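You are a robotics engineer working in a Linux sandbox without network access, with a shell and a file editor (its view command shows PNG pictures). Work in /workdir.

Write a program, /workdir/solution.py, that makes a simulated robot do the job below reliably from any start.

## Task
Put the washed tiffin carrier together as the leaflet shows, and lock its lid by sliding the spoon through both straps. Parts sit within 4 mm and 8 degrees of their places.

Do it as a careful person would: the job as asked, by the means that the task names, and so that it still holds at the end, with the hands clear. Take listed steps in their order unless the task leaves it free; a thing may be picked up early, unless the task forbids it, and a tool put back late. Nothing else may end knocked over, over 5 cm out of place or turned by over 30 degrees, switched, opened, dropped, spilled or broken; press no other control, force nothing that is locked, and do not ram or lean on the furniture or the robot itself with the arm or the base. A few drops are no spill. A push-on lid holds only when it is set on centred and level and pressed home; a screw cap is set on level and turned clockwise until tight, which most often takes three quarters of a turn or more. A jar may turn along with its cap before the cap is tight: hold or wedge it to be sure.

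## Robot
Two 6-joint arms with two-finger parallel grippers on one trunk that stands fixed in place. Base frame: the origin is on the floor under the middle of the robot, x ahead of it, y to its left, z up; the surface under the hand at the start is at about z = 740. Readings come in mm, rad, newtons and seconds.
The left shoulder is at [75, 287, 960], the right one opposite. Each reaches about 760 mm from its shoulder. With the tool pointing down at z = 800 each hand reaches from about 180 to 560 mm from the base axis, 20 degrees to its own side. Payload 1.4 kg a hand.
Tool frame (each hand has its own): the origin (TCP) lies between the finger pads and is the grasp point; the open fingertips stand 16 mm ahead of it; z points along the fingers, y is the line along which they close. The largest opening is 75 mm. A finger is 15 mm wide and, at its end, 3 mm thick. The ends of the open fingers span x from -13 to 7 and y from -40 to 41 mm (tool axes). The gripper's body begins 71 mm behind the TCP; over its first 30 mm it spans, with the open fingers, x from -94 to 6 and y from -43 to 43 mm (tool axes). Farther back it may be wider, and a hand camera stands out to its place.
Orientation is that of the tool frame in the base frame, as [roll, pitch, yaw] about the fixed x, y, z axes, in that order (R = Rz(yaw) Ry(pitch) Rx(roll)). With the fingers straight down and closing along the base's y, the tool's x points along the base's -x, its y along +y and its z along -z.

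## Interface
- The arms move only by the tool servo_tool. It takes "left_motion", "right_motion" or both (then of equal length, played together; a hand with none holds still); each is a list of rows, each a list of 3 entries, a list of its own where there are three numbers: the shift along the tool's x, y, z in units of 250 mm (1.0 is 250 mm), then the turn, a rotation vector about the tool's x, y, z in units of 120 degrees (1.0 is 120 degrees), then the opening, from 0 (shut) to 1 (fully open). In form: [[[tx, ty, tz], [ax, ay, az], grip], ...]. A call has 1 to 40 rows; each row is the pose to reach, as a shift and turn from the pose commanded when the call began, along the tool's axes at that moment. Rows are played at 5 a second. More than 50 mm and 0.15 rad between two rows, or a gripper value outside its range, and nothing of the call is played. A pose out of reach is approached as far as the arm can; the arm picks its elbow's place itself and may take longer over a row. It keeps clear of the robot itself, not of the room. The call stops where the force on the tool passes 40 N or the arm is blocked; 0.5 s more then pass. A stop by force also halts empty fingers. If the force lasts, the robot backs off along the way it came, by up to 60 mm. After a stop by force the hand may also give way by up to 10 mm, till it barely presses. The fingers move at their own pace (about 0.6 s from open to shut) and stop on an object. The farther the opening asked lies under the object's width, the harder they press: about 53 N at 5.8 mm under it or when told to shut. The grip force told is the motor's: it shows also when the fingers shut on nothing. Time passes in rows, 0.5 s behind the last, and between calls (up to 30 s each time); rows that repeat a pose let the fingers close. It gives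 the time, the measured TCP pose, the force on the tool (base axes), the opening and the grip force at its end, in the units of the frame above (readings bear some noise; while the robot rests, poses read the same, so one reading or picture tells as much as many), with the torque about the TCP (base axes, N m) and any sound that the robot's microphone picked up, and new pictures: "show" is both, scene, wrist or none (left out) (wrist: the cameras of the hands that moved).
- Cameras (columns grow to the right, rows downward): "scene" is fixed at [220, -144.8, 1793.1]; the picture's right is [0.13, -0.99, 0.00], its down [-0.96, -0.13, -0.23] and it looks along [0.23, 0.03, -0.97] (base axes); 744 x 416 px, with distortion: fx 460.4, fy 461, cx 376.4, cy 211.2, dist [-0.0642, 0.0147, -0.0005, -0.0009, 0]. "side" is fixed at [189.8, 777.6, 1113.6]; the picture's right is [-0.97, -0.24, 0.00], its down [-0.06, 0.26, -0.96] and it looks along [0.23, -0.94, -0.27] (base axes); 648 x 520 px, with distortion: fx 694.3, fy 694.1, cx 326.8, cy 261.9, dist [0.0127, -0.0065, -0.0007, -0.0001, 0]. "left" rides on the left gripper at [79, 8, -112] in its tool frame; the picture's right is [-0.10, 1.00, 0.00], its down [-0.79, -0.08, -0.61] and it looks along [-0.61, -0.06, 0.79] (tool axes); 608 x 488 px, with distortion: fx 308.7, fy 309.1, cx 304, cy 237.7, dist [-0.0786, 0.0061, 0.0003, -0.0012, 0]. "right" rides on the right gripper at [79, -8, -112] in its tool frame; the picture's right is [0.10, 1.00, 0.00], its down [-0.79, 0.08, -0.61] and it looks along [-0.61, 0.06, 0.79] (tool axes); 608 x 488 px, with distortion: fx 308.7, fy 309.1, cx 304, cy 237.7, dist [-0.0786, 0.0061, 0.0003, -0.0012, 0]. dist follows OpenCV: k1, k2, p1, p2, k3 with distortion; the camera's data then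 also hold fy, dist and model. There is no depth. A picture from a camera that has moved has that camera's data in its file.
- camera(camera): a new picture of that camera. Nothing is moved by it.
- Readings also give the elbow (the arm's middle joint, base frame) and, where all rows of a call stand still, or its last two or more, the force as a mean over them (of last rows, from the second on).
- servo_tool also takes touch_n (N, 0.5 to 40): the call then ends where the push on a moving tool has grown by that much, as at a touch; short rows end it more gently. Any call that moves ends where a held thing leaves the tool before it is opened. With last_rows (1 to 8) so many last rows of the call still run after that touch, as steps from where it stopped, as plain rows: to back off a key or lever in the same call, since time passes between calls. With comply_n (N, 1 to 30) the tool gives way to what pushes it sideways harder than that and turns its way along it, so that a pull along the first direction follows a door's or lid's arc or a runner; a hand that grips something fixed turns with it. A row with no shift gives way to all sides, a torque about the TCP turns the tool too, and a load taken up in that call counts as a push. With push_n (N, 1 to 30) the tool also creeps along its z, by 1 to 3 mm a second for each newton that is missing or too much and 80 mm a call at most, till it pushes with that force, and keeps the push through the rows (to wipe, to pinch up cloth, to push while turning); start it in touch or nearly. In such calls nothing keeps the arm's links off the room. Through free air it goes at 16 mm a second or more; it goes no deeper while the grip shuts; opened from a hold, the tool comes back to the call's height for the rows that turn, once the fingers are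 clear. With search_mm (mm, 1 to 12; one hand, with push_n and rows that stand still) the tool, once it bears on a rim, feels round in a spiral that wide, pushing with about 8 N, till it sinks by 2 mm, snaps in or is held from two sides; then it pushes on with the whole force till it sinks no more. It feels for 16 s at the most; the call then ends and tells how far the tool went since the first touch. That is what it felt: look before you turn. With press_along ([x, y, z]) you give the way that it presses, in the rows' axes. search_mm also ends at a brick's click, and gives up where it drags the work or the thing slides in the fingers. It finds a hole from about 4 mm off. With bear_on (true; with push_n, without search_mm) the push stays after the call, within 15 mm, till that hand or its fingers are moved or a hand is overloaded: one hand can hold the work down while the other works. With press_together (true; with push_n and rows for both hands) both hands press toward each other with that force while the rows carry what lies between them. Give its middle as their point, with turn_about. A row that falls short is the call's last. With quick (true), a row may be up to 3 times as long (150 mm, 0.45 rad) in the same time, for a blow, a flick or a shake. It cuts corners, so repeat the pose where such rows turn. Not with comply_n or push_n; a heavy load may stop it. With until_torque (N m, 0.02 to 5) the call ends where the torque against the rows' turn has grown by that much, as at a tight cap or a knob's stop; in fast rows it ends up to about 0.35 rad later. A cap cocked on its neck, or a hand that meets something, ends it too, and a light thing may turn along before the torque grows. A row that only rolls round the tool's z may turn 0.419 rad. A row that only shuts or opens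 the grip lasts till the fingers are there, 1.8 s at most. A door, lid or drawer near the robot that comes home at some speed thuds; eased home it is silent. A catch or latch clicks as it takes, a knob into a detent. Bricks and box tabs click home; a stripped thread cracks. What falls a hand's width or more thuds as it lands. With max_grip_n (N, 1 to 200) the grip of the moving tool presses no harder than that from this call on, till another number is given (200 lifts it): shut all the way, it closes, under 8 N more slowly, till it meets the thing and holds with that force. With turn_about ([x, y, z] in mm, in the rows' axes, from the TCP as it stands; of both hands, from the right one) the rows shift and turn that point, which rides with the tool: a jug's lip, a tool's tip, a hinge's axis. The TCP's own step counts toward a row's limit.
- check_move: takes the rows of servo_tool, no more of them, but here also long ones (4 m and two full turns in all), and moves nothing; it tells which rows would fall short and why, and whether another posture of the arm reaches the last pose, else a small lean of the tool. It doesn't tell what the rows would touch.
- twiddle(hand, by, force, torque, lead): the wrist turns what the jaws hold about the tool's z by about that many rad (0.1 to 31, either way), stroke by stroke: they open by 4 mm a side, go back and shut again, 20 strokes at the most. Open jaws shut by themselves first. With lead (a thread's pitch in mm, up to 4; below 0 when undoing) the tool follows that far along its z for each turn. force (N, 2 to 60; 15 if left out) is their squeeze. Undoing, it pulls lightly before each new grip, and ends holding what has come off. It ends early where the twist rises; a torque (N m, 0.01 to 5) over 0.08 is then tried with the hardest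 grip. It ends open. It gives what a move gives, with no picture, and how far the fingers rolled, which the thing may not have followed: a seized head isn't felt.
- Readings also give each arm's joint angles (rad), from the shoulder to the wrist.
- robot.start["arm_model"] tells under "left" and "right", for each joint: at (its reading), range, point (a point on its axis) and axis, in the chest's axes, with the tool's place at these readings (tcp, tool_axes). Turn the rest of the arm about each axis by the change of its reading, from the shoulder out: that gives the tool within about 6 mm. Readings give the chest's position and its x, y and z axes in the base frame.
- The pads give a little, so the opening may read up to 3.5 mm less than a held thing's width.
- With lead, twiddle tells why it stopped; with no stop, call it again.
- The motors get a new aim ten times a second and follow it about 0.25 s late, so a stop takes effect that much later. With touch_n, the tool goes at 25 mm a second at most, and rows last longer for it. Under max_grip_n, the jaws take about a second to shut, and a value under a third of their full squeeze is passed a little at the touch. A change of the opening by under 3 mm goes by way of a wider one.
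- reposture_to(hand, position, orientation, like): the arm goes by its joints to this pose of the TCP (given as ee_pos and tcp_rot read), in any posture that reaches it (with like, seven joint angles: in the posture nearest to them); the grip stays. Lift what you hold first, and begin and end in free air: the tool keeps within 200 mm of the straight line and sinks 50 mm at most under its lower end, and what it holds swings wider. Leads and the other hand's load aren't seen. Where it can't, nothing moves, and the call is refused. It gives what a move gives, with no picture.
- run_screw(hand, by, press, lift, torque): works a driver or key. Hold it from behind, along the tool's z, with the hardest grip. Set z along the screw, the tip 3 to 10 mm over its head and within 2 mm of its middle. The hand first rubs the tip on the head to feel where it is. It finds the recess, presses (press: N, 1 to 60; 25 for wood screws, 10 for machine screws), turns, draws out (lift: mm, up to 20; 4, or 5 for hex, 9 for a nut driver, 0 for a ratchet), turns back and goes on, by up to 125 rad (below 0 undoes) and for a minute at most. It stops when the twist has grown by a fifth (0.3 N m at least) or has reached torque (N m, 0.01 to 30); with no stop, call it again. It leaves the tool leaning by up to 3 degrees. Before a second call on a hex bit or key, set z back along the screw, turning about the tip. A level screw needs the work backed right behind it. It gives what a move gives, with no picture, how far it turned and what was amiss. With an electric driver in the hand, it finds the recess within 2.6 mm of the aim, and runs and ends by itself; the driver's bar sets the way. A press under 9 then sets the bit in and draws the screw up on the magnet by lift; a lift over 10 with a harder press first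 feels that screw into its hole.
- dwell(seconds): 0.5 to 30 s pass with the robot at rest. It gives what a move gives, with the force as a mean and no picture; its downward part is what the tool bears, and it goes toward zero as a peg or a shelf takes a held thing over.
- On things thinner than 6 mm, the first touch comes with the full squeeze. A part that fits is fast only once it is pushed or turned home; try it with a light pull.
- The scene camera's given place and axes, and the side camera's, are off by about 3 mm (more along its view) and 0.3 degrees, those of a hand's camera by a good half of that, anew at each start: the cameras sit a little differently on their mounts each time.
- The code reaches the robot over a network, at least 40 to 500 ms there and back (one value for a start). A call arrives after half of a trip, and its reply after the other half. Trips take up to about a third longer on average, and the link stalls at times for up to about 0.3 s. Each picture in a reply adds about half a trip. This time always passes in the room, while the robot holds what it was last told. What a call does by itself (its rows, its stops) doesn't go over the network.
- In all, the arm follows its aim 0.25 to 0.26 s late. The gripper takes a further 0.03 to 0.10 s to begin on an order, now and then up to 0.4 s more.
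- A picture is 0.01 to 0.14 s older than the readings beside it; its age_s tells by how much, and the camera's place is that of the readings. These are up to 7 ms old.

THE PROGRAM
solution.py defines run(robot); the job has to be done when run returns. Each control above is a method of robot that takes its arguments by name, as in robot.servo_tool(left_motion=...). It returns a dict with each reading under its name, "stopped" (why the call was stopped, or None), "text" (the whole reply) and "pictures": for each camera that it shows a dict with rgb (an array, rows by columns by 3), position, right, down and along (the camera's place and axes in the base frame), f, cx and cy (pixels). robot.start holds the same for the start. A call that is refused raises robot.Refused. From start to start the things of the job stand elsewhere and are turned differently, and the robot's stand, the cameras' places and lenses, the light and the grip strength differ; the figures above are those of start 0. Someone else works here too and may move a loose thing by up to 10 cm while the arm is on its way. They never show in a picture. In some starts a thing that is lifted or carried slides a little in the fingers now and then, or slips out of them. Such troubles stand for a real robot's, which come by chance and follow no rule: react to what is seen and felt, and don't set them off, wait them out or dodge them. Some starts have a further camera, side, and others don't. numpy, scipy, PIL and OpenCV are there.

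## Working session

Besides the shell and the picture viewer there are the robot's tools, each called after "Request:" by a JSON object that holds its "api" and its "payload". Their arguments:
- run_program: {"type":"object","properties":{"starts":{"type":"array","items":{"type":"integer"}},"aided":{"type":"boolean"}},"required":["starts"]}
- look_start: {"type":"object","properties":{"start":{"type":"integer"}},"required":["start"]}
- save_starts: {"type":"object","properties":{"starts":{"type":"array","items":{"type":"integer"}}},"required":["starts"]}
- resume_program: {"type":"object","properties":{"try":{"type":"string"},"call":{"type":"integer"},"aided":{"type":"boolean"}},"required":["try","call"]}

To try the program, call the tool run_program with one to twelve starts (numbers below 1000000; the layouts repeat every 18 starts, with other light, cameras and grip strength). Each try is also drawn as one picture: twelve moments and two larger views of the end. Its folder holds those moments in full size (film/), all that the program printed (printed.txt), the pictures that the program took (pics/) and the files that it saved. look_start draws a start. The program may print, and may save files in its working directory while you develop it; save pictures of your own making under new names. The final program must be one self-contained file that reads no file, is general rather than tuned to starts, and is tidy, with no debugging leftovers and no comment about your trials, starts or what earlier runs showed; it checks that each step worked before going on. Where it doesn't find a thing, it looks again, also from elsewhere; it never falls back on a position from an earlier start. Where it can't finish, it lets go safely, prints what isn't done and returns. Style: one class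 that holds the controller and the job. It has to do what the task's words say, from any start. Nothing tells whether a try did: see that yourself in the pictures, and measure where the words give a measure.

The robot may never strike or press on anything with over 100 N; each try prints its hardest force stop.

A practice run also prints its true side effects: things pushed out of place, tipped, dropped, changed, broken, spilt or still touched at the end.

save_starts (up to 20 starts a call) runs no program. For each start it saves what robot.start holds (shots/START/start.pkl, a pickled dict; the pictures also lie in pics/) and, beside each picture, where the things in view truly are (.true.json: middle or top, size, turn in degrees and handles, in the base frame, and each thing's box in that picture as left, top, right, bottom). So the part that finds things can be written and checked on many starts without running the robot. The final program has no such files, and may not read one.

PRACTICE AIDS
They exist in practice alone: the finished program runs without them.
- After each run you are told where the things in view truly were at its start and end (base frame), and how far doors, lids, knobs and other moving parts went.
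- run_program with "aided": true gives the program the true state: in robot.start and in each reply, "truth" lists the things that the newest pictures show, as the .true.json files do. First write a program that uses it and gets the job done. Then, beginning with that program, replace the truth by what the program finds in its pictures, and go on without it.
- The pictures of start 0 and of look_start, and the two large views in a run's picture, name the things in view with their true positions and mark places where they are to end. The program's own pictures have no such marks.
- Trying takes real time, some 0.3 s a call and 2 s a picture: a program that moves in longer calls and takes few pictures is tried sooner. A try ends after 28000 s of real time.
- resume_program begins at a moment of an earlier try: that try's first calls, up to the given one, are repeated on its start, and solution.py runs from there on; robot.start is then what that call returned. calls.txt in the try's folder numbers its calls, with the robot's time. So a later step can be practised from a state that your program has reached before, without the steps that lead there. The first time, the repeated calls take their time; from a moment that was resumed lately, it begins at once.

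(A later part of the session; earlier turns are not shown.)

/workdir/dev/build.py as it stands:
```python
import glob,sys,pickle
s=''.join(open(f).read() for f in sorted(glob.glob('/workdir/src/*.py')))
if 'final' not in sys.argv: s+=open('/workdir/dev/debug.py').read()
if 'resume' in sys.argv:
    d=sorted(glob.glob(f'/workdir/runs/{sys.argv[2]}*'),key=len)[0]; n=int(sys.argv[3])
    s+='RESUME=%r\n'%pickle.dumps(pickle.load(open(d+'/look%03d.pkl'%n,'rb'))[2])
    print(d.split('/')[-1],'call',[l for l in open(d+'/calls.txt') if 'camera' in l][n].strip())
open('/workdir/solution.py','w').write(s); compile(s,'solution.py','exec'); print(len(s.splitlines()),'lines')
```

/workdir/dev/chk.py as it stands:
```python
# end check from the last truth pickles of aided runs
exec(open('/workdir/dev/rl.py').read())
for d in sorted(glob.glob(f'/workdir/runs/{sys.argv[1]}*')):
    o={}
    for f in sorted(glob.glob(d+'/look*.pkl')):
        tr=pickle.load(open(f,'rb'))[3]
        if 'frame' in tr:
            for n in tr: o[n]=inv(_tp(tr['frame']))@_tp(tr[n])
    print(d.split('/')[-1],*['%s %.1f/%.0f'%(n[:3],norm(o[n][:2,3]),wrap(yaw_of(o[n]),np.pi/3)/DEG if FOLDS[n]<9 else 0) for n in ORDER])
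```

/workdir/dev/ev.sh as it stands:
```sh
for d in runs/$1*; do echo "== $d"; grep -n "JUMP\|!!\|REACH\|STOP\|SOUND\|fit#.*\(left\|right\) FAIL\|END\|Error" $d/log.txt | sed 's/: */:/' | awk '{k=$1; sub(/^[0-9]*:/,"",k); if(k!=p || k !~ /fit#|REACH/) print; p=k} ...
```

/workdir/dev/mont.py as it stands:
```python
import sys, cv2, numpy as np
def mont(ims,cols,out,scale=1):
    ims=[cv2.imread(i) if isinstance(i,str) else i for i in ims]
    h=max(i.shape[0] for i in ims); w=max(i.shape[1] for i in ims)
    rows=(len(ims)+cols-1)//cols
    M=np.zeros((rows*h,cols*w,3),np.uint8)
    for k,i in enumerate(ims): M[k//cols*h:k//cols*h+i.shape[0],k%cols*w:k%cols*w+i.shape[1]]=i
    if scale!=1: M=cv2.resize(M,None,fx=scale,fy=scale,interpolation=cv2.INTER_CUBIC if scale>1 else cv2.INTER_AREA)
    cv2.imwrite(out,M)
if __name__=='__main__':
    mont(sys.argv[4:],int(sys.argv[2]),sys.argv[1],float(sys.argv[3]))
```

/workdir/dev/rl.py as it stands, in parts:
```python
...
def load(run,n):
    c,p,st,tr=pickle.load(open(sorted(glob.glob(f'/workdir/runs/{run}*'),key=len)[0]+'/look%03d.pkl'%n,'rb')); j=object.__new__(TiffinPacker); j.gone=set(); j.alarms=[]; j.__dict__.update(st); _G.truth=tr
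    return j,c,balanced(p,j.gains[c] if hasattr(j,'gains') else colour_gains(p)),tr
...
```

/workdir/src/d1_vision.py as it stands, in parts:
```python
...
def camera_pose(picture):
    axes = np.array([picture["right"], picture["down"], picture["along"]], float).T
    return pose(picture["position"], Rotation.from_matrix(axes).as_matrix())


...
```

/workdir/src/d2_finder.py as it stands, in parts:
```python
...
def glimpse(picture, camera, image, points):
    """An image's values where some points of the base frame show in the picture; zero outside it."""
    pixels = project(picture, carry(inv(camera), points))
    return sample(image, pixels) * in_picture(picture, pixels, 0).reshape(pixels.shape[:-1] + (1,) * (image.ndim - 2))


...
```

Request:
{"api": "run_program", "payload": {"starts": [18,22,24,26,27,29,30,41], "aided": true}}

```text
start 18: the program ran to its end; ended at 771 s after 409 calls; force stops 0; side effects: none; picture: runs/032_start18/film.png
truly, at the start (base frame, mm): tiffin frame middle [544.0, -24.0, 820.0], turned 166.0 degrees; green tin middle [330.0, -329.0, 763.0], turned -8.0 degrees; yellow tin middle [508.0, 186.0, 763.0], turned 142.0 degrees; red tin middle [327.0, 101.0, 763.0], turned 86.0 degrees; rice rack middle [385.0, -51.0, 755.0], turned -166.0 degrees; divider middle [371.0, -184.0, 755.0], turned -19.0 degrees; sauce cup middle [512.0, -215.0, 754.0], turned 177.0 degrees; tiffin lid middle [532.0, -333.0, 762.0], turned 4.0 degrees; long spoon middle [277.0, -135.0, 757.0], turned -87.0 degrees; spoon rest middle [277.0, -132.0, 748.0], turned -87.0 degrees; thumb nut middle [306.0, 330.0, 748.0], turned -90.0 degrees; new washer middle [391.0, 325.0, 759.0], turned -90.0 degrees; knurled headgear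 middle [476.0, 315.0, 778.0], turned -90.0 degrees; bell cover middle [546.0, 400.0, 760.0], turned -90.0 degrees
truly, at the end (base frame, mm): tiffin frame middle [423.0, -16.0, 820.0], turned 90.0 degrees; green tin middle [423.0, -16.0, 767.0], turned 90.0 degrees; yellow tin middle [424.0, -16.0, 809.0], turned 91.0 degrees; red tin middle [423.0, -15.0, 851.0], turned 90.0 degrees; rice rack middle [422.0, -17.0, 766.0], turned 120.0 degrees; divider middle [424.0, -27.0, 808.0], turned -90.0 degrees; sauce cup middle [423.0, -17.0, 849.0], turned 86.0 degrees; tiffin lid middle [423.0, -16.0, 890.0], turned 90.0 degrees; long spoon middle [424.0, -37.0, 881.0], turned -89.0 degrees; spoon rest middle [277.0, -132.0, 748.0], turned -87.0 degrees; cross handle middle [311.0, 575.0, 746.0], turned -75.0 degrees; thumb nut middle [306.0, 330.0, 748.0], turned -90.0 degrees; new washer middle [391.0, 325.0, 759.0], turned -90.0 degrees

start 22: the program ran to its end; ended at 787 s after 414 calls; force stops 0; side effects: none; picture: runs/032_start22/film.png
truly, at the start (base frame, mm): tiffin frame middle [487.0, -46.0, 820.0], turned 1.0 degrees; green tin middle [292.0, -336.0, 763.0], turned -93.0 degrees; yellow tin middle [439.0, 198.0, 763.0], turned 87.0 degrees; red tin middle [277.0, 147.0, 763.0], turned -6.0 degrees; rice rack middle [339.0, -50.0, 755.0], turned -88.0 degrees; divider middle [351.0, -189.0, 755.0], turned -148.0 degrees; sauce cup middle [488.0, -183.0, 754.0], turned 21.0 degrees; tiffin lid middle [468.0, -347.0, 762.0], turned -106.0 degrees; long spoon middle [248.0, -126.0, 757.0], turned -88.0 degrees; spoon rest middle [248.0, -123.0, 748.0], turned -88.0 degrees; thumb nut middle [256.0, 330.0, 748.0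], turned -90.0 degrees; new washer middle [341.0, 325.0, 759.0], turned -90.0 degrees; knurled headgear middle [426.0, 315.0, 778.0], turned -90.0 degrees; tiffin leaflet middle [685.0, -100.0, 873.0], turned -90.0 degrees
truly, at the end (base frame, mm): tiffin frame middle [460.0, 6.0, 820.0], turned 91.0 degrees; green tin middle [459.0, 7.0, 767.0], turned 91.0 degrees; yellow tin middle [461.0, 5.0, 809.0], turned 91.0 degrees; red tin middle [460.0, 6.0, 851.0], turned -89.0 degrees; rice rack middle [459.0, 6.0, 766.0], turned -147.0 degrees; divider middle [451.0, 12.0, 808.0], turned 150.0 degrees; sauce cup middle [460.0, 8.0, 849.0], turned 38.0 degrees; tiffin lid middle [460.0, 6.0, 890.0], turned -89.0 degrees; long spoon middle [460.0, -15.0, 881.0], turned -89.0 degrees; spoon rest middle [248.0, -123.0, 748.0], turned -88.0 degrees; cross handle middle [261.0, 575.0, 746.0], turned -75.0 degrees; thumb nut middle [256.0, 330.0, 748.0], turned -90.0 degrees; new washer middle [341.0, 325.0, 759.0], turned -90.0 degrees; scrap tray middle [391.0, 615.0, 753.0], turned -88.0 degrees; knurled headgear middle [426.0, 315.0, 778.0], turned -90.0 degrees
Trying again: the right hand did not get there: stopped in row 10 (right hand): the held thing left the tool; the commanded pose is now the measured one.

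start 24: the program ran to its end; ended at 717 s after 383 calls; force stops 0; side effects: none; picture: runs/032_start24/film.png
truly, at the start (base frame, mm): tiffin frame middle [533.0, -137.0, 820.0], turned -95.0 degrees; green tin middle [328.0, -411.0, 763.0], turned -174.0 degrees; yellow tin middle [497.0, 85.0, 763.0], turned 87.0 degrees; red tin middle [327.0, 118.0, 763.0], turned -110.0 degrees; rice rack middle [387.0, -85.0, 755.0], turned -88.0 degrees; divider middle [394.0, -244.0, 755.0], turned -41.0 degrees; sauce cup middle [552.0, -268.0, 754.0], turned -43.0 degrees; tiffin lid middle [523.0, -388.0, 762.0], turned 7.0 degrees; long spoon middle [287.0, -148.0, 757.0], turned -93.0 degrees; spoon rest middle [287.0, -145.0, 748.0], turned -93.0 degrees; thumb nut middle [306.0, 280.0, 748.0], turned -90.0 degrees; new washer middle [391.0, 275.0, 759.0], turned -90.0 degrees; knurled headgear middle [476.0, 265.0, 778.0], turned -90.0 degrees
truly, at the end (base frame, mm): tiffin frame middle [414.0, -29.0, 820.0], turned -90.0 degrees; green tin middle [413.0, -29.0, 767.0], turned -90.0 degrees; yellow tin middle [415.0, -29.0, 809.0], turned 90.0 degrees; red tin middle [414.0, -29.0, 851.0], turned -90.0 degrees; rice rack middle [414.0, -29.0, 766.0], turned -165.0 degrees; divider middle [415.0, -42.0, 808.0], turned -90.0 degrees; sauce cup middle [414.0, -29.0, 849.0], turned 92.0 degrees; tiffin lid middle [414.0, -29.0, 890.0], turned 90.0 degrees; long spoon middle [412.0, -50.0, 881.0], turned -90.0 degrees; spoon rest middle [287.0, -145.0, 748.0], turned -93.0 degrees; cross handle middle [311.0, 525.0, 746.0], turned -75.0 degrees; thumb nut middle [306.0, 280.0, 748.0], turned -90.0 degrees; scrap tray middle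 [441.0, 565.0, 753.0], turned -88.0 degrees

start 26: the program ran to its end; ended at 739 s after 394 calls; force stops 0; side effects: none; picture: runs/032_start26/film.png
truly, at the start (base frame, mm): tiffin frame middle [567.0, -133.0, 820.0], turned -84.0 degrees; green tin middle [359.0, -391.0, 763.0], turned -154.0 degrees; yellow tin middle [559.0, 84.0, 763.0], turned 76.0 degrees; red tin middle [391.0, 138.0, 763.0], turned 113.0 degrees; rice rack middle [421.0, -101.0, 755.0], turned -91.0 degrees; divider middle [417.0, -238.0, 755.0], turned -36.0 degrees; sauce cup middle [539.0, -304.0, 754.0], turned 130.0 degrees; tiffin lid middle [737.0, -349.0, 762.0], turned -8.0 degrees; long spoon middle [312.0, -132.0, 757.0], turned -92.0 degrees; spoon rest middle [312.0, -129.0, 748.0], turned -92.0 degrees; thumb nut middle [356.0, 280.0, 748.0], turned -90.0 degrees; new washer middle [441.0, 275.0, 759.0], turned -90.0 degrees; knurled headgear middle [526.0, 265.0, 778.0], turned -90.0 degrees
truly, at the end (base frame, mm): tiffin frame middle [423.0, -20.0, 820.0], turned -90.0 degrees; green tin middle [423.0, -20.0, 767.0], turned -90.0 degrees; yellow tin middle [423.0, -20.0, 809.0], turned 91.0 degrees; red tin middle [423.0, -19.0, 851.0], turned 91.0 degrees; rice rack middle [422.0, -19.0, 766.0], turned -175.0 degrees; divider middle [424.0, -31.0, 808.0], turned -89.0 degrees; sauce cup middle [423.0, -20.0, 849.0], turned -156.0 degrees; tiffin lid middle [424.0, -21.0, 890.0], turned 90.0 degrees; long spoon middle [424.0, -42.0, 881.0], turned -90.0 degrees; spoon rest middle [312.0, -129.0, 748.0], turned -92.0 degrees; cross handle middle [361.0, 525.0, 746.0], turned -75.0 degrees; thumb nut middle [356.0, 280.0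, 748.0], turned -90.0 degrees

start 27: the program ran to its end; ended at 749 s after 404 calls; force stops 0; side effects: none; picture: runs/032_start27/film.png
truly, at the start (base frame, mm): tiffin frame middle [625.0, -170.0, 820.0], turned 135.0 degrees; green tin middle [442.0, -325.0, 763.0], turned -56.0 degrees; yellow tin middle [581.0, 205.0, 763.0], turned -85.0 degrees; red tin middle [407.0, 175.0, 763.0], turned -123.0 degrees; rice rack middle [466.0, -29.0, 755.0], turned -89.0 degrees; divider middle [600.0, 50.0, 755.0], turned 75.0 degrees; sauce cup middle [451.0, -172.0, 754.0], turned -122.0 degrees; tiffin lid middle [626.0, -329.0, 762.0], turned 4.0 degrees; long spoon middle [370.0, -87.0, 757.0], turned -96.0 degrees; spoon rest middle [371.0, -84.0, 748.0], turned -96.0 degrees; thumb nut middle [406.0, 330.0, 748.0], turned -90.0 degrees; new washer middle [491.0, 325.0, 759.0], turned -90.0 degrees; knurled headgear middle [576.0, 315.0, 778.0], turned -90.0 degrees
truly, at the end (base frame, mm): tiffin frame middle [466.0, -21.0, 820.0], turned 90.0 degrees; green tin middle [466.0, -21.0, 767.0], turned 90.0 degrees; yellow tin middle [466.0, -21.0, 809.0], turned -90.0 degrees; red tin middle [467.0, -22.0, 851.0], turned 90.0 degrees; rice rack middle [466.0, -20.0, 766.0], turned -172.0 degrees; divider middle [457.0, -16.0, 808.0], turned 150.0 degrees; sauce cup middle [466.0, -21.0, 849.0], turned 162.0 degrees; tiffin lid middle [466.0, -22.0, 890.0], turned 90.0 degrees; long spoon middle [466.0, -42.0, 881.0], turned -90.0 degrees; spoon rest middle [371.0, -84.0, 748.0], turned -96.0 degrees; cross handle middle [411.0, 575.0, 746.0], turned -75.0 degrees; thumb nut middle [406.0, 330.0, 748.0], turned -90.0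 degrees

start 29: the program ran to its end; ended at 757 s after 392 calls; force stops 0; side effects: none; picture: runs/032_start29/film.png
truly, at the start (base frame, mm): tiffin frame middle [533.0, 20.0, 820.0], turned 153.0 degrees; green tin middle [335.0, -244.0, 763.0], turned -3.0 degrees; yellow tin middle [519.0, 207.0, 763.0], turned -6.0 degrees; red tin middle [321.0, 196.0, 763.0], turned -65.0 degrees; rice rack middle [369.0, 28.0, 755.0], turned -89.0 degrees; divider middle [379.0, -92.0, 755.0], turned 171.0 degrees; sauce cup middle [576.0, -173.0, 754.0], turned 62.0 degrees; tiffin lid middle [536.0, -300.0, 762.0], turned 1.0 degrees; long spoon middle [269.0, -46.0, 757.0], turned -90.0 degrees; spoon rest middle [269.0, -43.0, 748.0], turned -90.0 degrees; thumb nut middle [306.0, 380.0, 748.0], turned -90.0 degrees; new washer middle [391.0, 375.0, 759.0], turned -90.0 degrees; knurled headgear middle [476.0, 365.0, 778.0], turned -90.0 degrees
truly, at the end (base frame, mm): tiffin frame middle [489.0, 21.0, 820.0], turned 89.0 degrees; green tin middle [488.0, 20.0, 767.0], turned 89.0 degrees; yellow tin middle [489.0, 21.0, 809.0], turned -91.0 degrees; red tin middle [488.0, 20.0, 851.0], turned -91.0 degrees; rice rack middle [489.0, 19.0, 766.0], turned -173.0 degrees; divider middle [478.0, 28.0, 808.0], turned 149.0 degrees; sauce cup middle [488.0, 21.0, 849.0], turned 77.0 degrees; tiffin lid middle [489.0, 21.0, 890.0], turned 89.0 degrees; long spoon middle [487.0, 0.0, 881.0], turned -91.0 degrees; spoon rest middle [269.0, -43.0, 748.0], turned -90.0 degrees; thumb nut middle [306.0, 380.0, 748.0], turned -90.0 degrees; cross handle middle [311.0, 625.0, 746.0], turned -75.0 degrees; new washer middle [391.0, 375.0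, 759.0], turned -90.0 degrees
Trying again: the frame is not where it was.

start 30: the program ran to its end; ended at 753 s after 391 calls; force stops 0; side effects: none; picture: runs/032_start30/film.png
truly, at the start (base frame, mm): tiffin frame middle [521.0, -59.0, 820.0], turned -106.0 degrees; green tin middle [330.0, -340.0, 763.0], turned -33.0 degrees; yellow tin middle [503.0, 173.0, 763.0], turned 90.0 degrees; red tin middle [331.0, 177.0, 763.0], turned -72.0 degrees; rice rack middle [384.0, 7.0, 755.0], turned -89.0 degrees; divider middle [378.0, -165.0, 755.0], turned 80.0 degrees; sauce cup middle [527.0, -182.0, 754.0], turned 157.0 degrees; tiffin lid middle [531.0, -305.0, 762.0], turned -8.0 degrees; long spoon middle [288.0, -37.0, 757.0], turned -88.0 degrees; spoon rest middle [288.0, -34.0, 748.0], turned -88.0 degrees; thumb nut middle [306.0, 330.0, 748.0], turned -90.0 degrees; new washer middle [391.0, 325.0, 759.0], turned -90.0 degrees; knurled headgear middle [476.0, 315.0, 778.0], turned -90.0 degrees; bell cover middle [546.0, 400.0, 760.0], turned -90.0 degrees
truly, at the end (base frame, mm): tiffin frame middle [421.0, -20.0, 820.0], turned -90.0 degrees; green tin middle [420.0, -19.0, 767.0], turned 90.0 degrees; yellow tin middle [420.0, -20.0, 809.0], turned 90.0 degrees; red tin middle [420.0, -19.0, 851.0], turned -90.0 degrees; rice rack middle [421.0, -19.0, 766.0], turned 178.0 degrees; divider middle [431.0, -15.0, 808.0], turned 30.0 degrees; sauce cup middle [419.0, -19.0, 849.0], turned 140.0 degrees; tiffin lid middle [420.0, -21.0, 890.0], turned -90.0 degrees; long spoon middle [421.0, -40.0, 881.0], turned -90.0 degrees; spoon rest middle [288.0, -34.0, 748.0], turned -88.0 degrees; cross handle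 middle [311.0, 575.0, 746.0], turned -75.0 degrees; thumb nut middle [306.0, 330.0, 748.0], turned -90.0 degrees; new washer middle [391.0, 325.0, 759.0], turned -90.0 degrees; scrap tray middle [441.0, 615.0, 753.0], turned -88.0 degrees

start 41: the program ran to its end; ended at 720 s after 369 calls; force stops 0; side effects: none; picture: runs/032_start41/film.png
truly, at the start (base frame, mm): tiffin frame middle [446.0, 0.0, 820.0], turned -90.0 degrees; green tin middle [290.0, -231.0, 763.0], turned -58.0 degrees; yellow tin middle [495.0, 237.0, 763.0], turned -107.0 degrees; red tin middle [286.0, 284.0, 763.0], turned 114.0 degrees; rice rack middle [322.0, 88.0, 755.0], turned -98.0 degrees; divider middle [309.0, -67.0, 755.0], turned 8.0 degrees; sauce cup middle [540.0, 32.0, 754.0], turned 100.0 degrees; tiffin lid middle [476.0, -168.0, 762.0], turned -2.0 degrees; long spoon middle [225.0, -4.0, 757.0], turned -94.0 degrees; spoon rest middle [225.0, -1.0, 748.0], turned -94.0 degrees; new washer middle [341.0, 425.0, 759.0], turned -90.0 degrees; knurled headgear middle [426.0, 415.0, 778.0], turned -90.0 degrees; thumb nut middle [256.0, 430.0, 748.0], turned -90.0 degrees; bell cover middle [496.0, 500.0, 760.0], turned -90.0 degrees; tiffin leaflet middle [685.0, 0.0, 873.0], turned -90.0 degrees
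truly, at the end (base frame, mm): tiffin frame middle [446.0, 0.0, 820.0], turned -90.0 degrees; green tin middle [446.0, -1.0, 767.0], turned 90.0 degrees; yellow tin middle [447.0, -1.0, 809.0], turned -90.0 degrees; red tin middle [446.0, 1.0, 851.0], turned -90.0 degrees; rice rack middle [446.0, 0.0, 766.0], turned -157.0 degrees; divider middle [447.0, -12.0, 808.0], turned -90.0 degrees; sauce cup middle [446.0, -1.0, 849.0], turned 101.0 degrees; tiffin lid middle [447.0, 0.0, 890.0], turned -90.0 degrees; long spoon middle [446.0, -20.0, 881.0], turned -90.0 degrees; spoon rest middle [225.0, -1.0, 748.0], turned -94.0 degrees; thumb nut middle [256.0, 430.0, 748.0], turned -90.0 degrees; cross handle middle [261.0, 675.0, 746.0], turned -75.0 degrees; new washer middle [341.0, 425.0, 759.0], turned -90.0 degrees; knurled headgear middle [426.0, 415.0, 778.0], turned -90.0 degrees
```

```bash
cd /workdir && bash dev/ev.sh 032 | sed "s/\['green.*//"; python3 dev/chk.py 032; grep -c "> inspect" runs/032*/log.txt
```

```text
== runs/032_start18
119:JUMP yellow [508.0, 186.0, 763.0] 142.0 -> [460.0, 159.0, 763.0] 138.0 0
120:fit#35 left FAIL yel?112/15/11
323:END t 770.6 cpu 51 pics 98 
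== runs/032_start22
198:STOP at [489.1 -188.8 774.7][0.0 -0.2 1.8]
199:!! the right hand did not get there: stopped in row 10 (right hand): the held thing left the tool; the commanded pose is now t
204:JUMP cup [488.0, -183.0, 754.0] 21.0 -> [486.0, -172.0, 754.0] 39.0 0
209:fit#59 right FAIL cup?89/24/0
329:END t 787.0 cpu 47 pics 98 
== runs/032_start24
312:END t 716.5 cpu 51 pics 96 
== runs/032_start26
316:END t 738.8 cpu 49 pics 97 
== runs/032_start27
183:fit#54 left FAIL 
330:END t 749.2 cpu 48 pics 101 
== runs/032_start29
58:JUMP frame [428.0, 26.0, 820.0] 90.0 -> [488.0, 21.0, 820.0] 90.0 0
61:!! the frame is not where it was
328:END t 757.1 cpu 49 pics 100 
== runs/032_start30
315:END t 752.7 cpu 53 pics 97 
== runs/032_start41
292:END t 719.7 cpu 44 pics 89 
032_start18 gre 0.0/0 rac 1.4/0 yel 1.0/1 div 1.2/-0 red 1.0/0 cup 1.0/0 lid 0.0/0 spo 0.6/1
032_start22 gre 1.4/0 rac 1.0/0 yel 1.4/0 div 1.1/-1 red 0.0/-0 cup 2.0/0 lid 0.0/-0 spo 0.4/-0
032_start24 gre 1.0/0 rac 0.0/0 yel 1.0/0 div 1.6/0 red 0.0/0 cup 0.0/0 lid 0.0/0 spo 2.0/0
032_start26 gre 0.0/0 rac 1.4/0 yel 0.0/1 div 1.1/1 red 1.0/1 cup 0.0/0 lid 1.4/0 spo 1.4/0
032_start27 gre 0.0/0 rac 1.0/0 yel 0.0/-0 div 1.4/0 red 1.4/0 cup 0.0/0 lid 1.0/0 spo 0.0/-0
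032_start29 gre 1.4/0 rac 2.0/0 yel 0.0/-0 div 1.4/0 red 1.4/-0 cup 1.0/0 lid 0.0/0 spo 1.6/-0
032_start30 gre 1.4/0 rac 1.0/0 yel 1.0/0 div 0.9/-0 red 1.4/0 cup 2.2/0 lid 1.4/0 spo 1.0/0
032_start41 gre 1.0/0 rac 0.0/0 yel 1.4/0 div 1.0/0 red 1.0/0 cup 1.0/0 lid 1.0/0 spo 1.0/0
runs/032_start18/log.txt:0
runs/032_start22/log.txt:0
runs/032_start24/log.txt:0
runs/032_start26/log.txt:0
runs/032_start27/log.txt:1
runs/032_start29/log.txt:0
runs/032_start30/log.txt:0
runs/032_start41/log.txt:0
```

View /workdir/runs/032_start27/film.png

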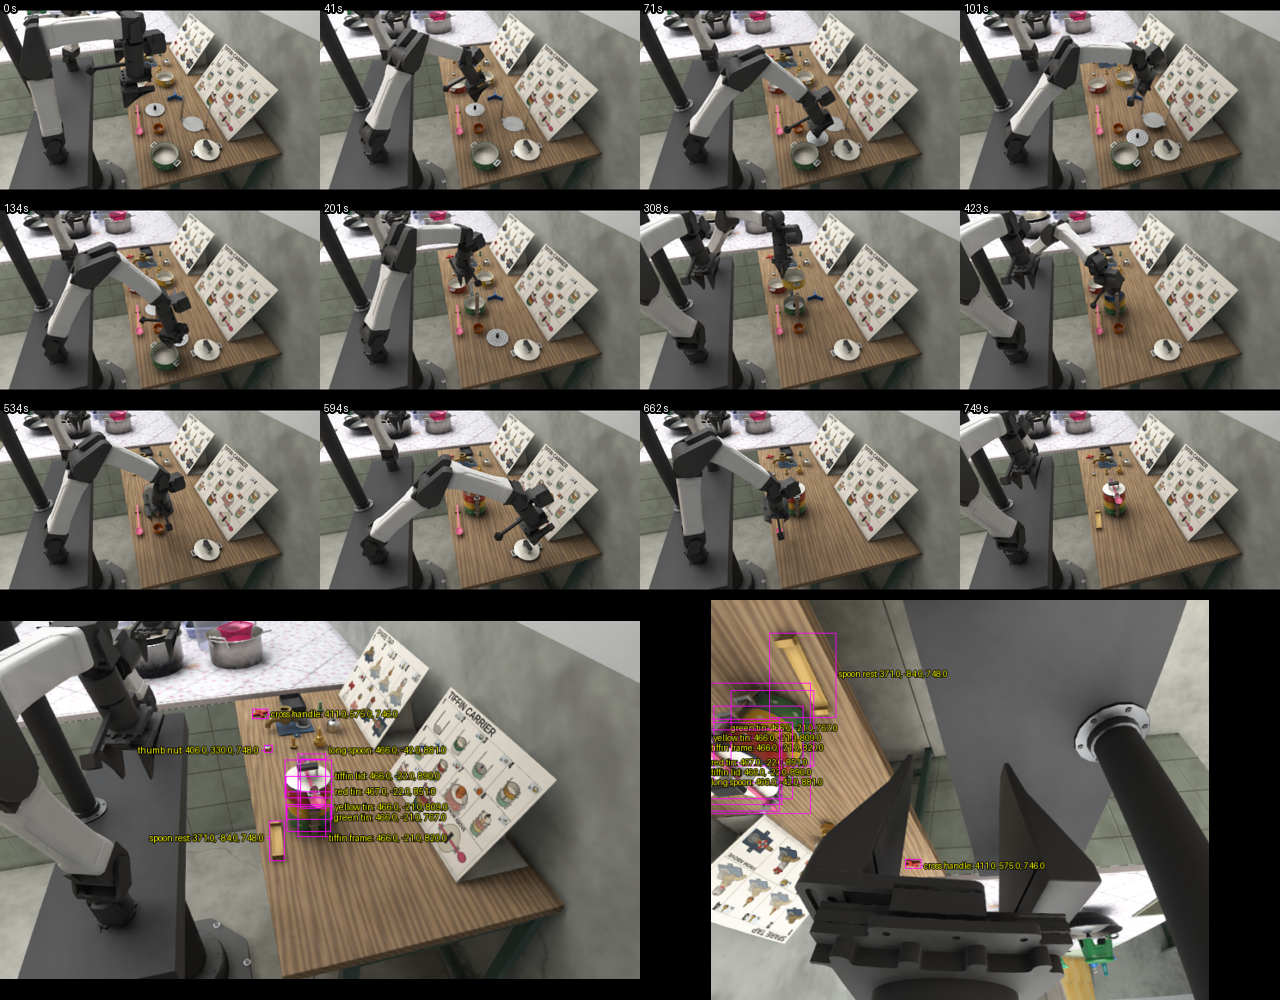

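```bash
cd /workdir && sed -n 160,190p runs/032_start27/log.txt | grep -v "settle\|scene" | cut -c1-140
```

```text
  plan divider 5.3 left [-13 -22 26] tilt 48 [460 -18 793] 0.1s
  fit#47 left OK div:35/81/0
  fit#49 left OK div:58/82/0
  grip left 0 -> 1.9 53.9
  fit#50 left OK div:33/83/0
     divider hold [-11.4 -21.4 26.7] lean 0.7 tilt 0
 plan divider 3.8 left [-11 -21 27] tilt 48 [460 -19 793] 0.0s
 > lower left divider c208 t393
  fit#51 left OK fra:49/82/81 div:33/84/0
     divider hold [-12.9 20.5 26.6] lean 0.4 rel [2.4 -2.5 125.9][-0.3 -0.4 -0.3] frame [460.2 -18.9 740.0] TRUE [1.8 -1.9 126.4] yaw -0 til
  fit#52 left OK fra:82/80/82 div:33/85/0 red:40/83/87
  fit#53 left OK fra:112/80/84 red:34/77/0
 BEFORE divider world est [0.7 0.6 2.2] true [0 0 3] 1 tin [466.0, -21.0, 809.0] toolx [-0.6 -0.3]
 AFTER divider world est [0.5 0.4 2.2] true [1 -1 0] 0 tin [466.0, -21.0, 809.0] toolx [-0.6 -0.3]
 grip left 20 -> 20.0 0.2
 fit#54 left FAIL 
 fit#54 left FAIL 
 fit#54 left FAIL 
> install divider c228 t434
 > inspect divider c228 t434
  fit#55 left OK div:38/81/0
     divider rel [-0.2 -0.1 1.4][0.3 0.1 0.1] frame [459.9 -18.4 740.1] TRUE [0.8 1.1 0.4] yaw -0 tilt 0
  fit#56 right OK div:44/81/0
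```

```bash
cd /workdir; cat > /tmp/a.py <<'E'
exec(open('/workdir/dev/rl.py').read())
import json
ims=[]
for s in range(18):
    best=None
    for k in (s,s+18,s+36):
        st=pickle.load(open(f'/workdir/shots/{k}/start.pkl','rb'))
        L=[t for f in glob.glob(f'/workdir/shots/{k}/pics/*.true.json') for t in json.load(open(f))['things'] if t['name']=='tiffin leaflet']
        if L: best=L[0]; break
    if not best:
        t=[t for k in (s,s+18,s+36) for f in glob.glob(f'/workdir/shots/{k}/pics/*.true.json') for t in json.load(open(f))['things'] if t['name']=='thumb nut'][0]
        best={'centre':np.array(t['centre'])+(429,-430,125)}
    elif s<3: print(best)
    d=[d for d in sorted(glob.glob('/workdir/runs/0[123]*')) if int(d.split('start')[1])%18==s and os.path.exists(d+'/look020.pkl') and 'survey' in open(d+'/log.txt').read(30)]
    c,p,_,_=pickle.load(open(d[-1]+'/look000.pkl','rb'))
    if c!='scene': p=st['pictures']['scene']
    u,v=np.meshgrid(np.linspace(230,-230,270),np.linspace(190,-190,220))
    P=np.array(best['centre'])+np.stack([v*np.cos(.87),u,v*np.sin(.87)],-1)
    ims.append(glimpse(p,camera_pose(p),p['rgb'].astype(np.float32),P)[:,:,::-1].clip(0,255).astype(np.uint8))
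mont(ims,6,'/workdir/v/b.png')
E
python3 /tmp/a.py
```

```text
(no output)
```

View /workdir/v/b.png

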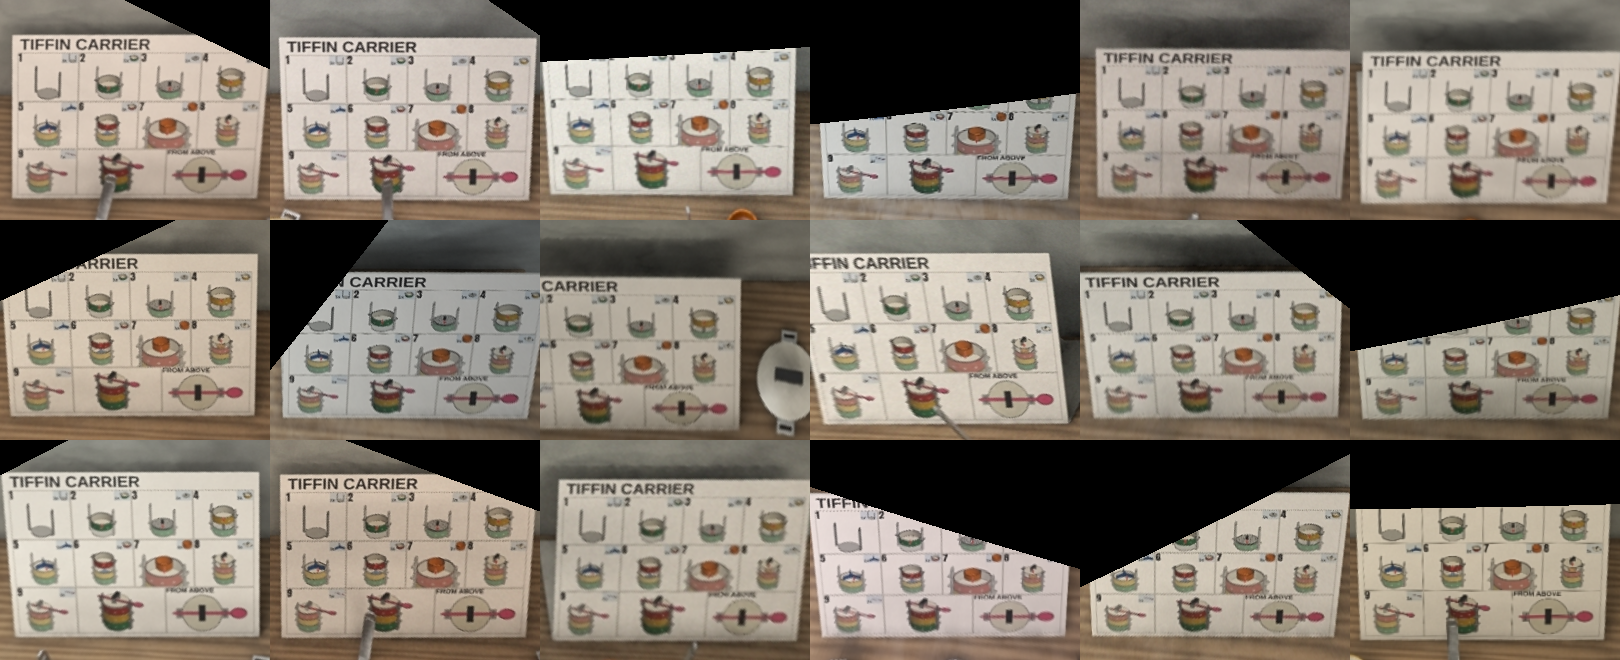

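```bash
cd /workdir && python3 dev/build.py final && cp solution.py /tmp/final.py && python3 dev/build.py && cat src/a_geom.py src/c3_paint.py; awk 'length>120{n++} length>130{m++} END{print n,m}' /tmp/final.py; python3 -m pyflakes /tmp/final.py; python3 - <<'E'
import re,ast
s=open('/tmp/final.py').read(); t=ast.parse(s)
names=[n.name for n in ast.walk(t) if isinstance(n,ast.FunctionDef)]+[n.id for a in t.body if isinstance(a,ast.Assign) for x in a.targets for n in ast.walk(x) if isinstance(n,ast.Name)]
print([n for n in names if len(re.findall(r'\b'+n+r'\b',s))<2])
E
```

```text
1666 lines
1765 lines
import contextlib
import functools
import itertools
from types import SimpleNamespace

import cv2
import numpy as np
from scipy import ndimage
from scipy.spatial.transform import Rotation

inv = np.linalg.inv
norm = np.linalg.norm
DEG = np.pi / 180
TABLE = 740.0
HANDS = ("left", "right")


# ---------------------------------------------------------------- poses

def rotation(vector):
    return cv2.Rodrigues(np.array(vector, float))[0]


def rotvec(matrix):
    return Rotation.from_matrix(matrix[..., :3, :3]).as_rotvec()


def pose(place=(0, 0, 0), axes=np.eye(3)):
    out = np.eye(4)
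    out[:3, :3], out[:3, 3] = axes, place
    return out


def shift(x=0.0, y=0.0, z=0.0):
    return pose((x, y, z))


def turn(x=0.0, y=0.0, z=0.0):
    return pose(axes=rotation((x, y, z)))


def nudge(step):
    return pose(step[:3], rotation(step[3:]))


def carry(frame, points):
    """Points given in a frame (or a stack of frames), in the frame's parent."""
    return np.asarray(points, float) @ np.swapaxes(frame[..., :3, :3], -1, -2) + (
        frame[:3, 3] if frame.ndim == 2 else frame[..., None, :3, 3])


def yaw_of(frame):
    return np.arctan2(frame[1, 0], frame[0, 0])


def lean_of(frame):
    return np.arccos(np.clip(frame[2, 2], -1, 1))


def wrap(angle, period=2 * np.pi):
    return (angle + period / 2) % period - period / 2


def unit(vectors):
    return vectors / (norm(vectors, axis=-1, keepdims=True) + 1e-12)


def twists(frame):
    """Maps a small shift and turn in a frame's own axes to a twist about the base's origin."""
    axes = frame[:3, :3]
    return np.block([[axes, np.cross(frame[:3, 3], axes.T).T], [np.zeros((3, 3)), axes]])


# Each paint's colour as (log red/green, log blue/green, log brightness): its mean, and the rows that whiten it.
PAINTS = np.array([
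    [(0, 0, 0), (0, 0, 0), (0, 0, 0), (0, 0, 0)],  # wood
    [(-0.19, -0.23, 4.66), (8.2, 0, 0), (-3.6, 9.6, 0), (-0.2, -1.7, 2.8)],  # green
    [(0.17, -0.48, 5.08), (17.5, 0, 0), (4.9, 4.7, 0), (0.9, -2, 3.3)],  # yellow
    [(0.43, -0.13, 5), (6.4, 0, 0), (4.3, 10.1, 0), (1, -1.5, 2.9)],  # red
    [(0.04, -0.09, 5.17), (17.1, 0, 0), (3.6, 13.6, 0), (-0.5, -0.4, 3.6)],  # cream
    [(0.02, -0.04, 5.1), (18.5, 0, 0), (4.7, 15.1, 0), (0.2, -0.7, 3.2)],  # steel
    [(0.1, -0.13, 4.72), (15.1, 0, 0), (7.3, 11, 0), (0.1, -0.6, 3.6)],  # strap
    [(0.04, -0.05, 4.23), (15.5, 0, 0), (6.7, 12.4, 0), (0.1, 0.1, 2.6)],  # black
    [(-0.2, 0.26, 4.79), (11.5, 0, 0), (11, 6.7, 0), (0.9, -0.7, 2.7)],  # blue
    [(0.53, -0.79, 4.96), (14.2, 0, 0), (4.7, 2.9, 0), (0.6, -0.6, 3.7)],  # orange
    [(0.59, 0.19, 5.38), (10.5, 0, 0), (-5.4, 11.6, 0), (1.1, -0.4, 5.4)],  # pink
    [(0, 0, 0), (0, 0, 0), (0, 0, 0), (0, 0, 0)],  # any
])
PAINT_MEAN, PAINT_WEIGHT = PAINTS[:, 0].astype(np.float32), PAINTS[:, 1:].astype(np.float32)


18 3
['__init__']
python3.13: No module named pyflakes
```

```bash
cd /workdir && awk 'length>120{print FILENAME":"FNR": "$0}' src/*.py | sed 's#src/##'; sed -n 30,53p src/b_mesh.py; grep -n "^# ---" /tmp/final.py
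```

```text
d1_vision.py:75:     keep = (in_picture(picture, pixels) & (ends[..., 2] > 25)).all(1) & (norm(pixels[:, 1] - pixels[:, 0], axis=1) > 1.2)
d1_vision.py:80:     rays = (points / points[..., 2:])[:, :, None] + np.multiply.outer(across, [-2.4, -1.2, -0.05, 0.05, 1.2, 2.4]).transpose(0, 2, 1)[:, None]
d2_finder.py:16:         return ([(STEEL, rings([45], 4, range(0, 360, 15))), (WOOD, rings([57], 2, beside)), (STEEL, rings([3, 16], 22))],
d2_finder.py:47:     colours = glimpse(picture, camera_pose(picture), cv2.blur(picture["rgb"], (3, 3)), GRID[50:120, 100:280]).reshape(-1, 3)
e_bent.py:4: ARM_DOUBT = np.r_[4, 4, 5, [0.008] * 3, [0.01] * 3, [0.025] * 3, 0, 2e-5, 2e-5, 2e-4, 2e-4, 0, WANDER, 4, 4, 5, [0.03] * 3]
f_plan.py:47:             hold = pose(place) @ turn(z=heading * DEG) @ turn(x=lean * DEG) @ shift(0.15 * tilt - 9) @ pointing(0, tilt * DEG)
g_job.py:19: # How nearly a pose has to be met (mm, rad): by the fingers, by a part on its way and as it lands, by ears on the straps,
g_job.py:63:         return pose(self.reading[hand + "_ee_pos"], Rotation.from_euler("xyz", self.reading[hand + "_tcp_rot"]).as_matrix())
g_job.py:155:             screens += [(shape, inv(eye) @ where) for hand in HANDS for shape, where in arm_screens(hand, self.joints[hand])]
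g_job.py:156:         edges = visible_edges(picture, [(SHAPES[name], inv(eye) @ place) for name, place in zip(self.known(), places)], screens)
g_job.py:162:         """Corrects the belief by a picture and gives the support of each part seen; none, unless all wanted ones are."""
g_job.py:182:                                    int(25 * wide) if share else 1, np.geomspace(0.8 + 0.4 * wide, 1.2 if share else 0.8, 3))
g_job.py:251:                 if name not in taken and len(free(name, where[None, :3, 3])) and self.try_out(camera, picture, name, where, enough):
g_job.py:276:         self.travel(hand, inverse(hand, pose(ROOT[hand]) @ turn(z=np.arctan2(y, x)) @ shift(reach, 0, level) @ pointing(0, 0.15)))
g_job.py:400:         """Trims the tool's pose till it is met at a given spot, moving as few joints as will do, for they move in jerks."""
g_job.py:638:         return np.array([self.in_frame(other)[:2, 3] for other in ("frame", self.top() if name in INSERTS else "frame")])
g_job.py:691:         for bearing, rise, distance, tilt in itertools.product(range(-150, 151, 15), (15, 22, 30), (230, 255, 280), (30, 40, 50, 60)):
g_job.py:797:         """Tells whether the frame stands free, where both arms reach and in line with the spoon; else works toward it."""
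    return [[(carry(turn(z=2 * np.pi * k / count), corners), paint) for corners, paint in solid]
            for solid in solids for k in range(count)]


def mesh(solids):
    """The faces of some solids, and their edges cut into short pieces."""
    faces = np.array([corners for solid in solids for corners, _ in solid], float)
    paints = np.array([paint for solid in solids for _, paint in solid])
    owners = [k for k, solid in enumerate(solids) for _ in solid]
    normals = unit(np.cross(faces[:, 2] - faces[:, 0], faces[:, 3] - faces[:, 1]))
    met, pieces, pairs = {}, [], []
    for f, i in itertools.product(range(len(faces)), range(4)):
        a, b = faces[f, i - 1], faces[f, i]
        other = met.setdefault((owners[f], *sorted([tuple(a.round(3)), tuple(b.round(3))])), f)
        if norm(b - a) > 1 and (normals[f] @ normals[other] < 0.9999 or paints[f] != paints[other]):
            cuts = np.linspace(a, b, int(norm(b - a) / 9.7) + 2)
            pieces += zip(cuts, cuts[1:])
            pairs += [(f, other)] * (len(cuts) - 1)
    first, second = np.array(pairs).T
    sharp = ((normals[first] * normals[second]).sum(1) < 0.6) | (paints[first] != paints[second])
    return SimpleNamespace(faces=faces, paints=paints, normals=normals, edges=np.array(pieces),
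                           first=first, second=second, sharp=sharp)


18:# ---------------------------------------------------------------- poses
74:# ---------------------------------------------------------------- shapes of the parts
207:# ---------------------------------------------------------------- edges in pictures
371:# ---------------------------------------------------------------- finding the parts by their colours
472:# ---------------------------------------------------------------- the arms
623:# ---------------------------------------------------------------- grasps and room
765:# ---------------------------------------------------------------- the robot and its job
```

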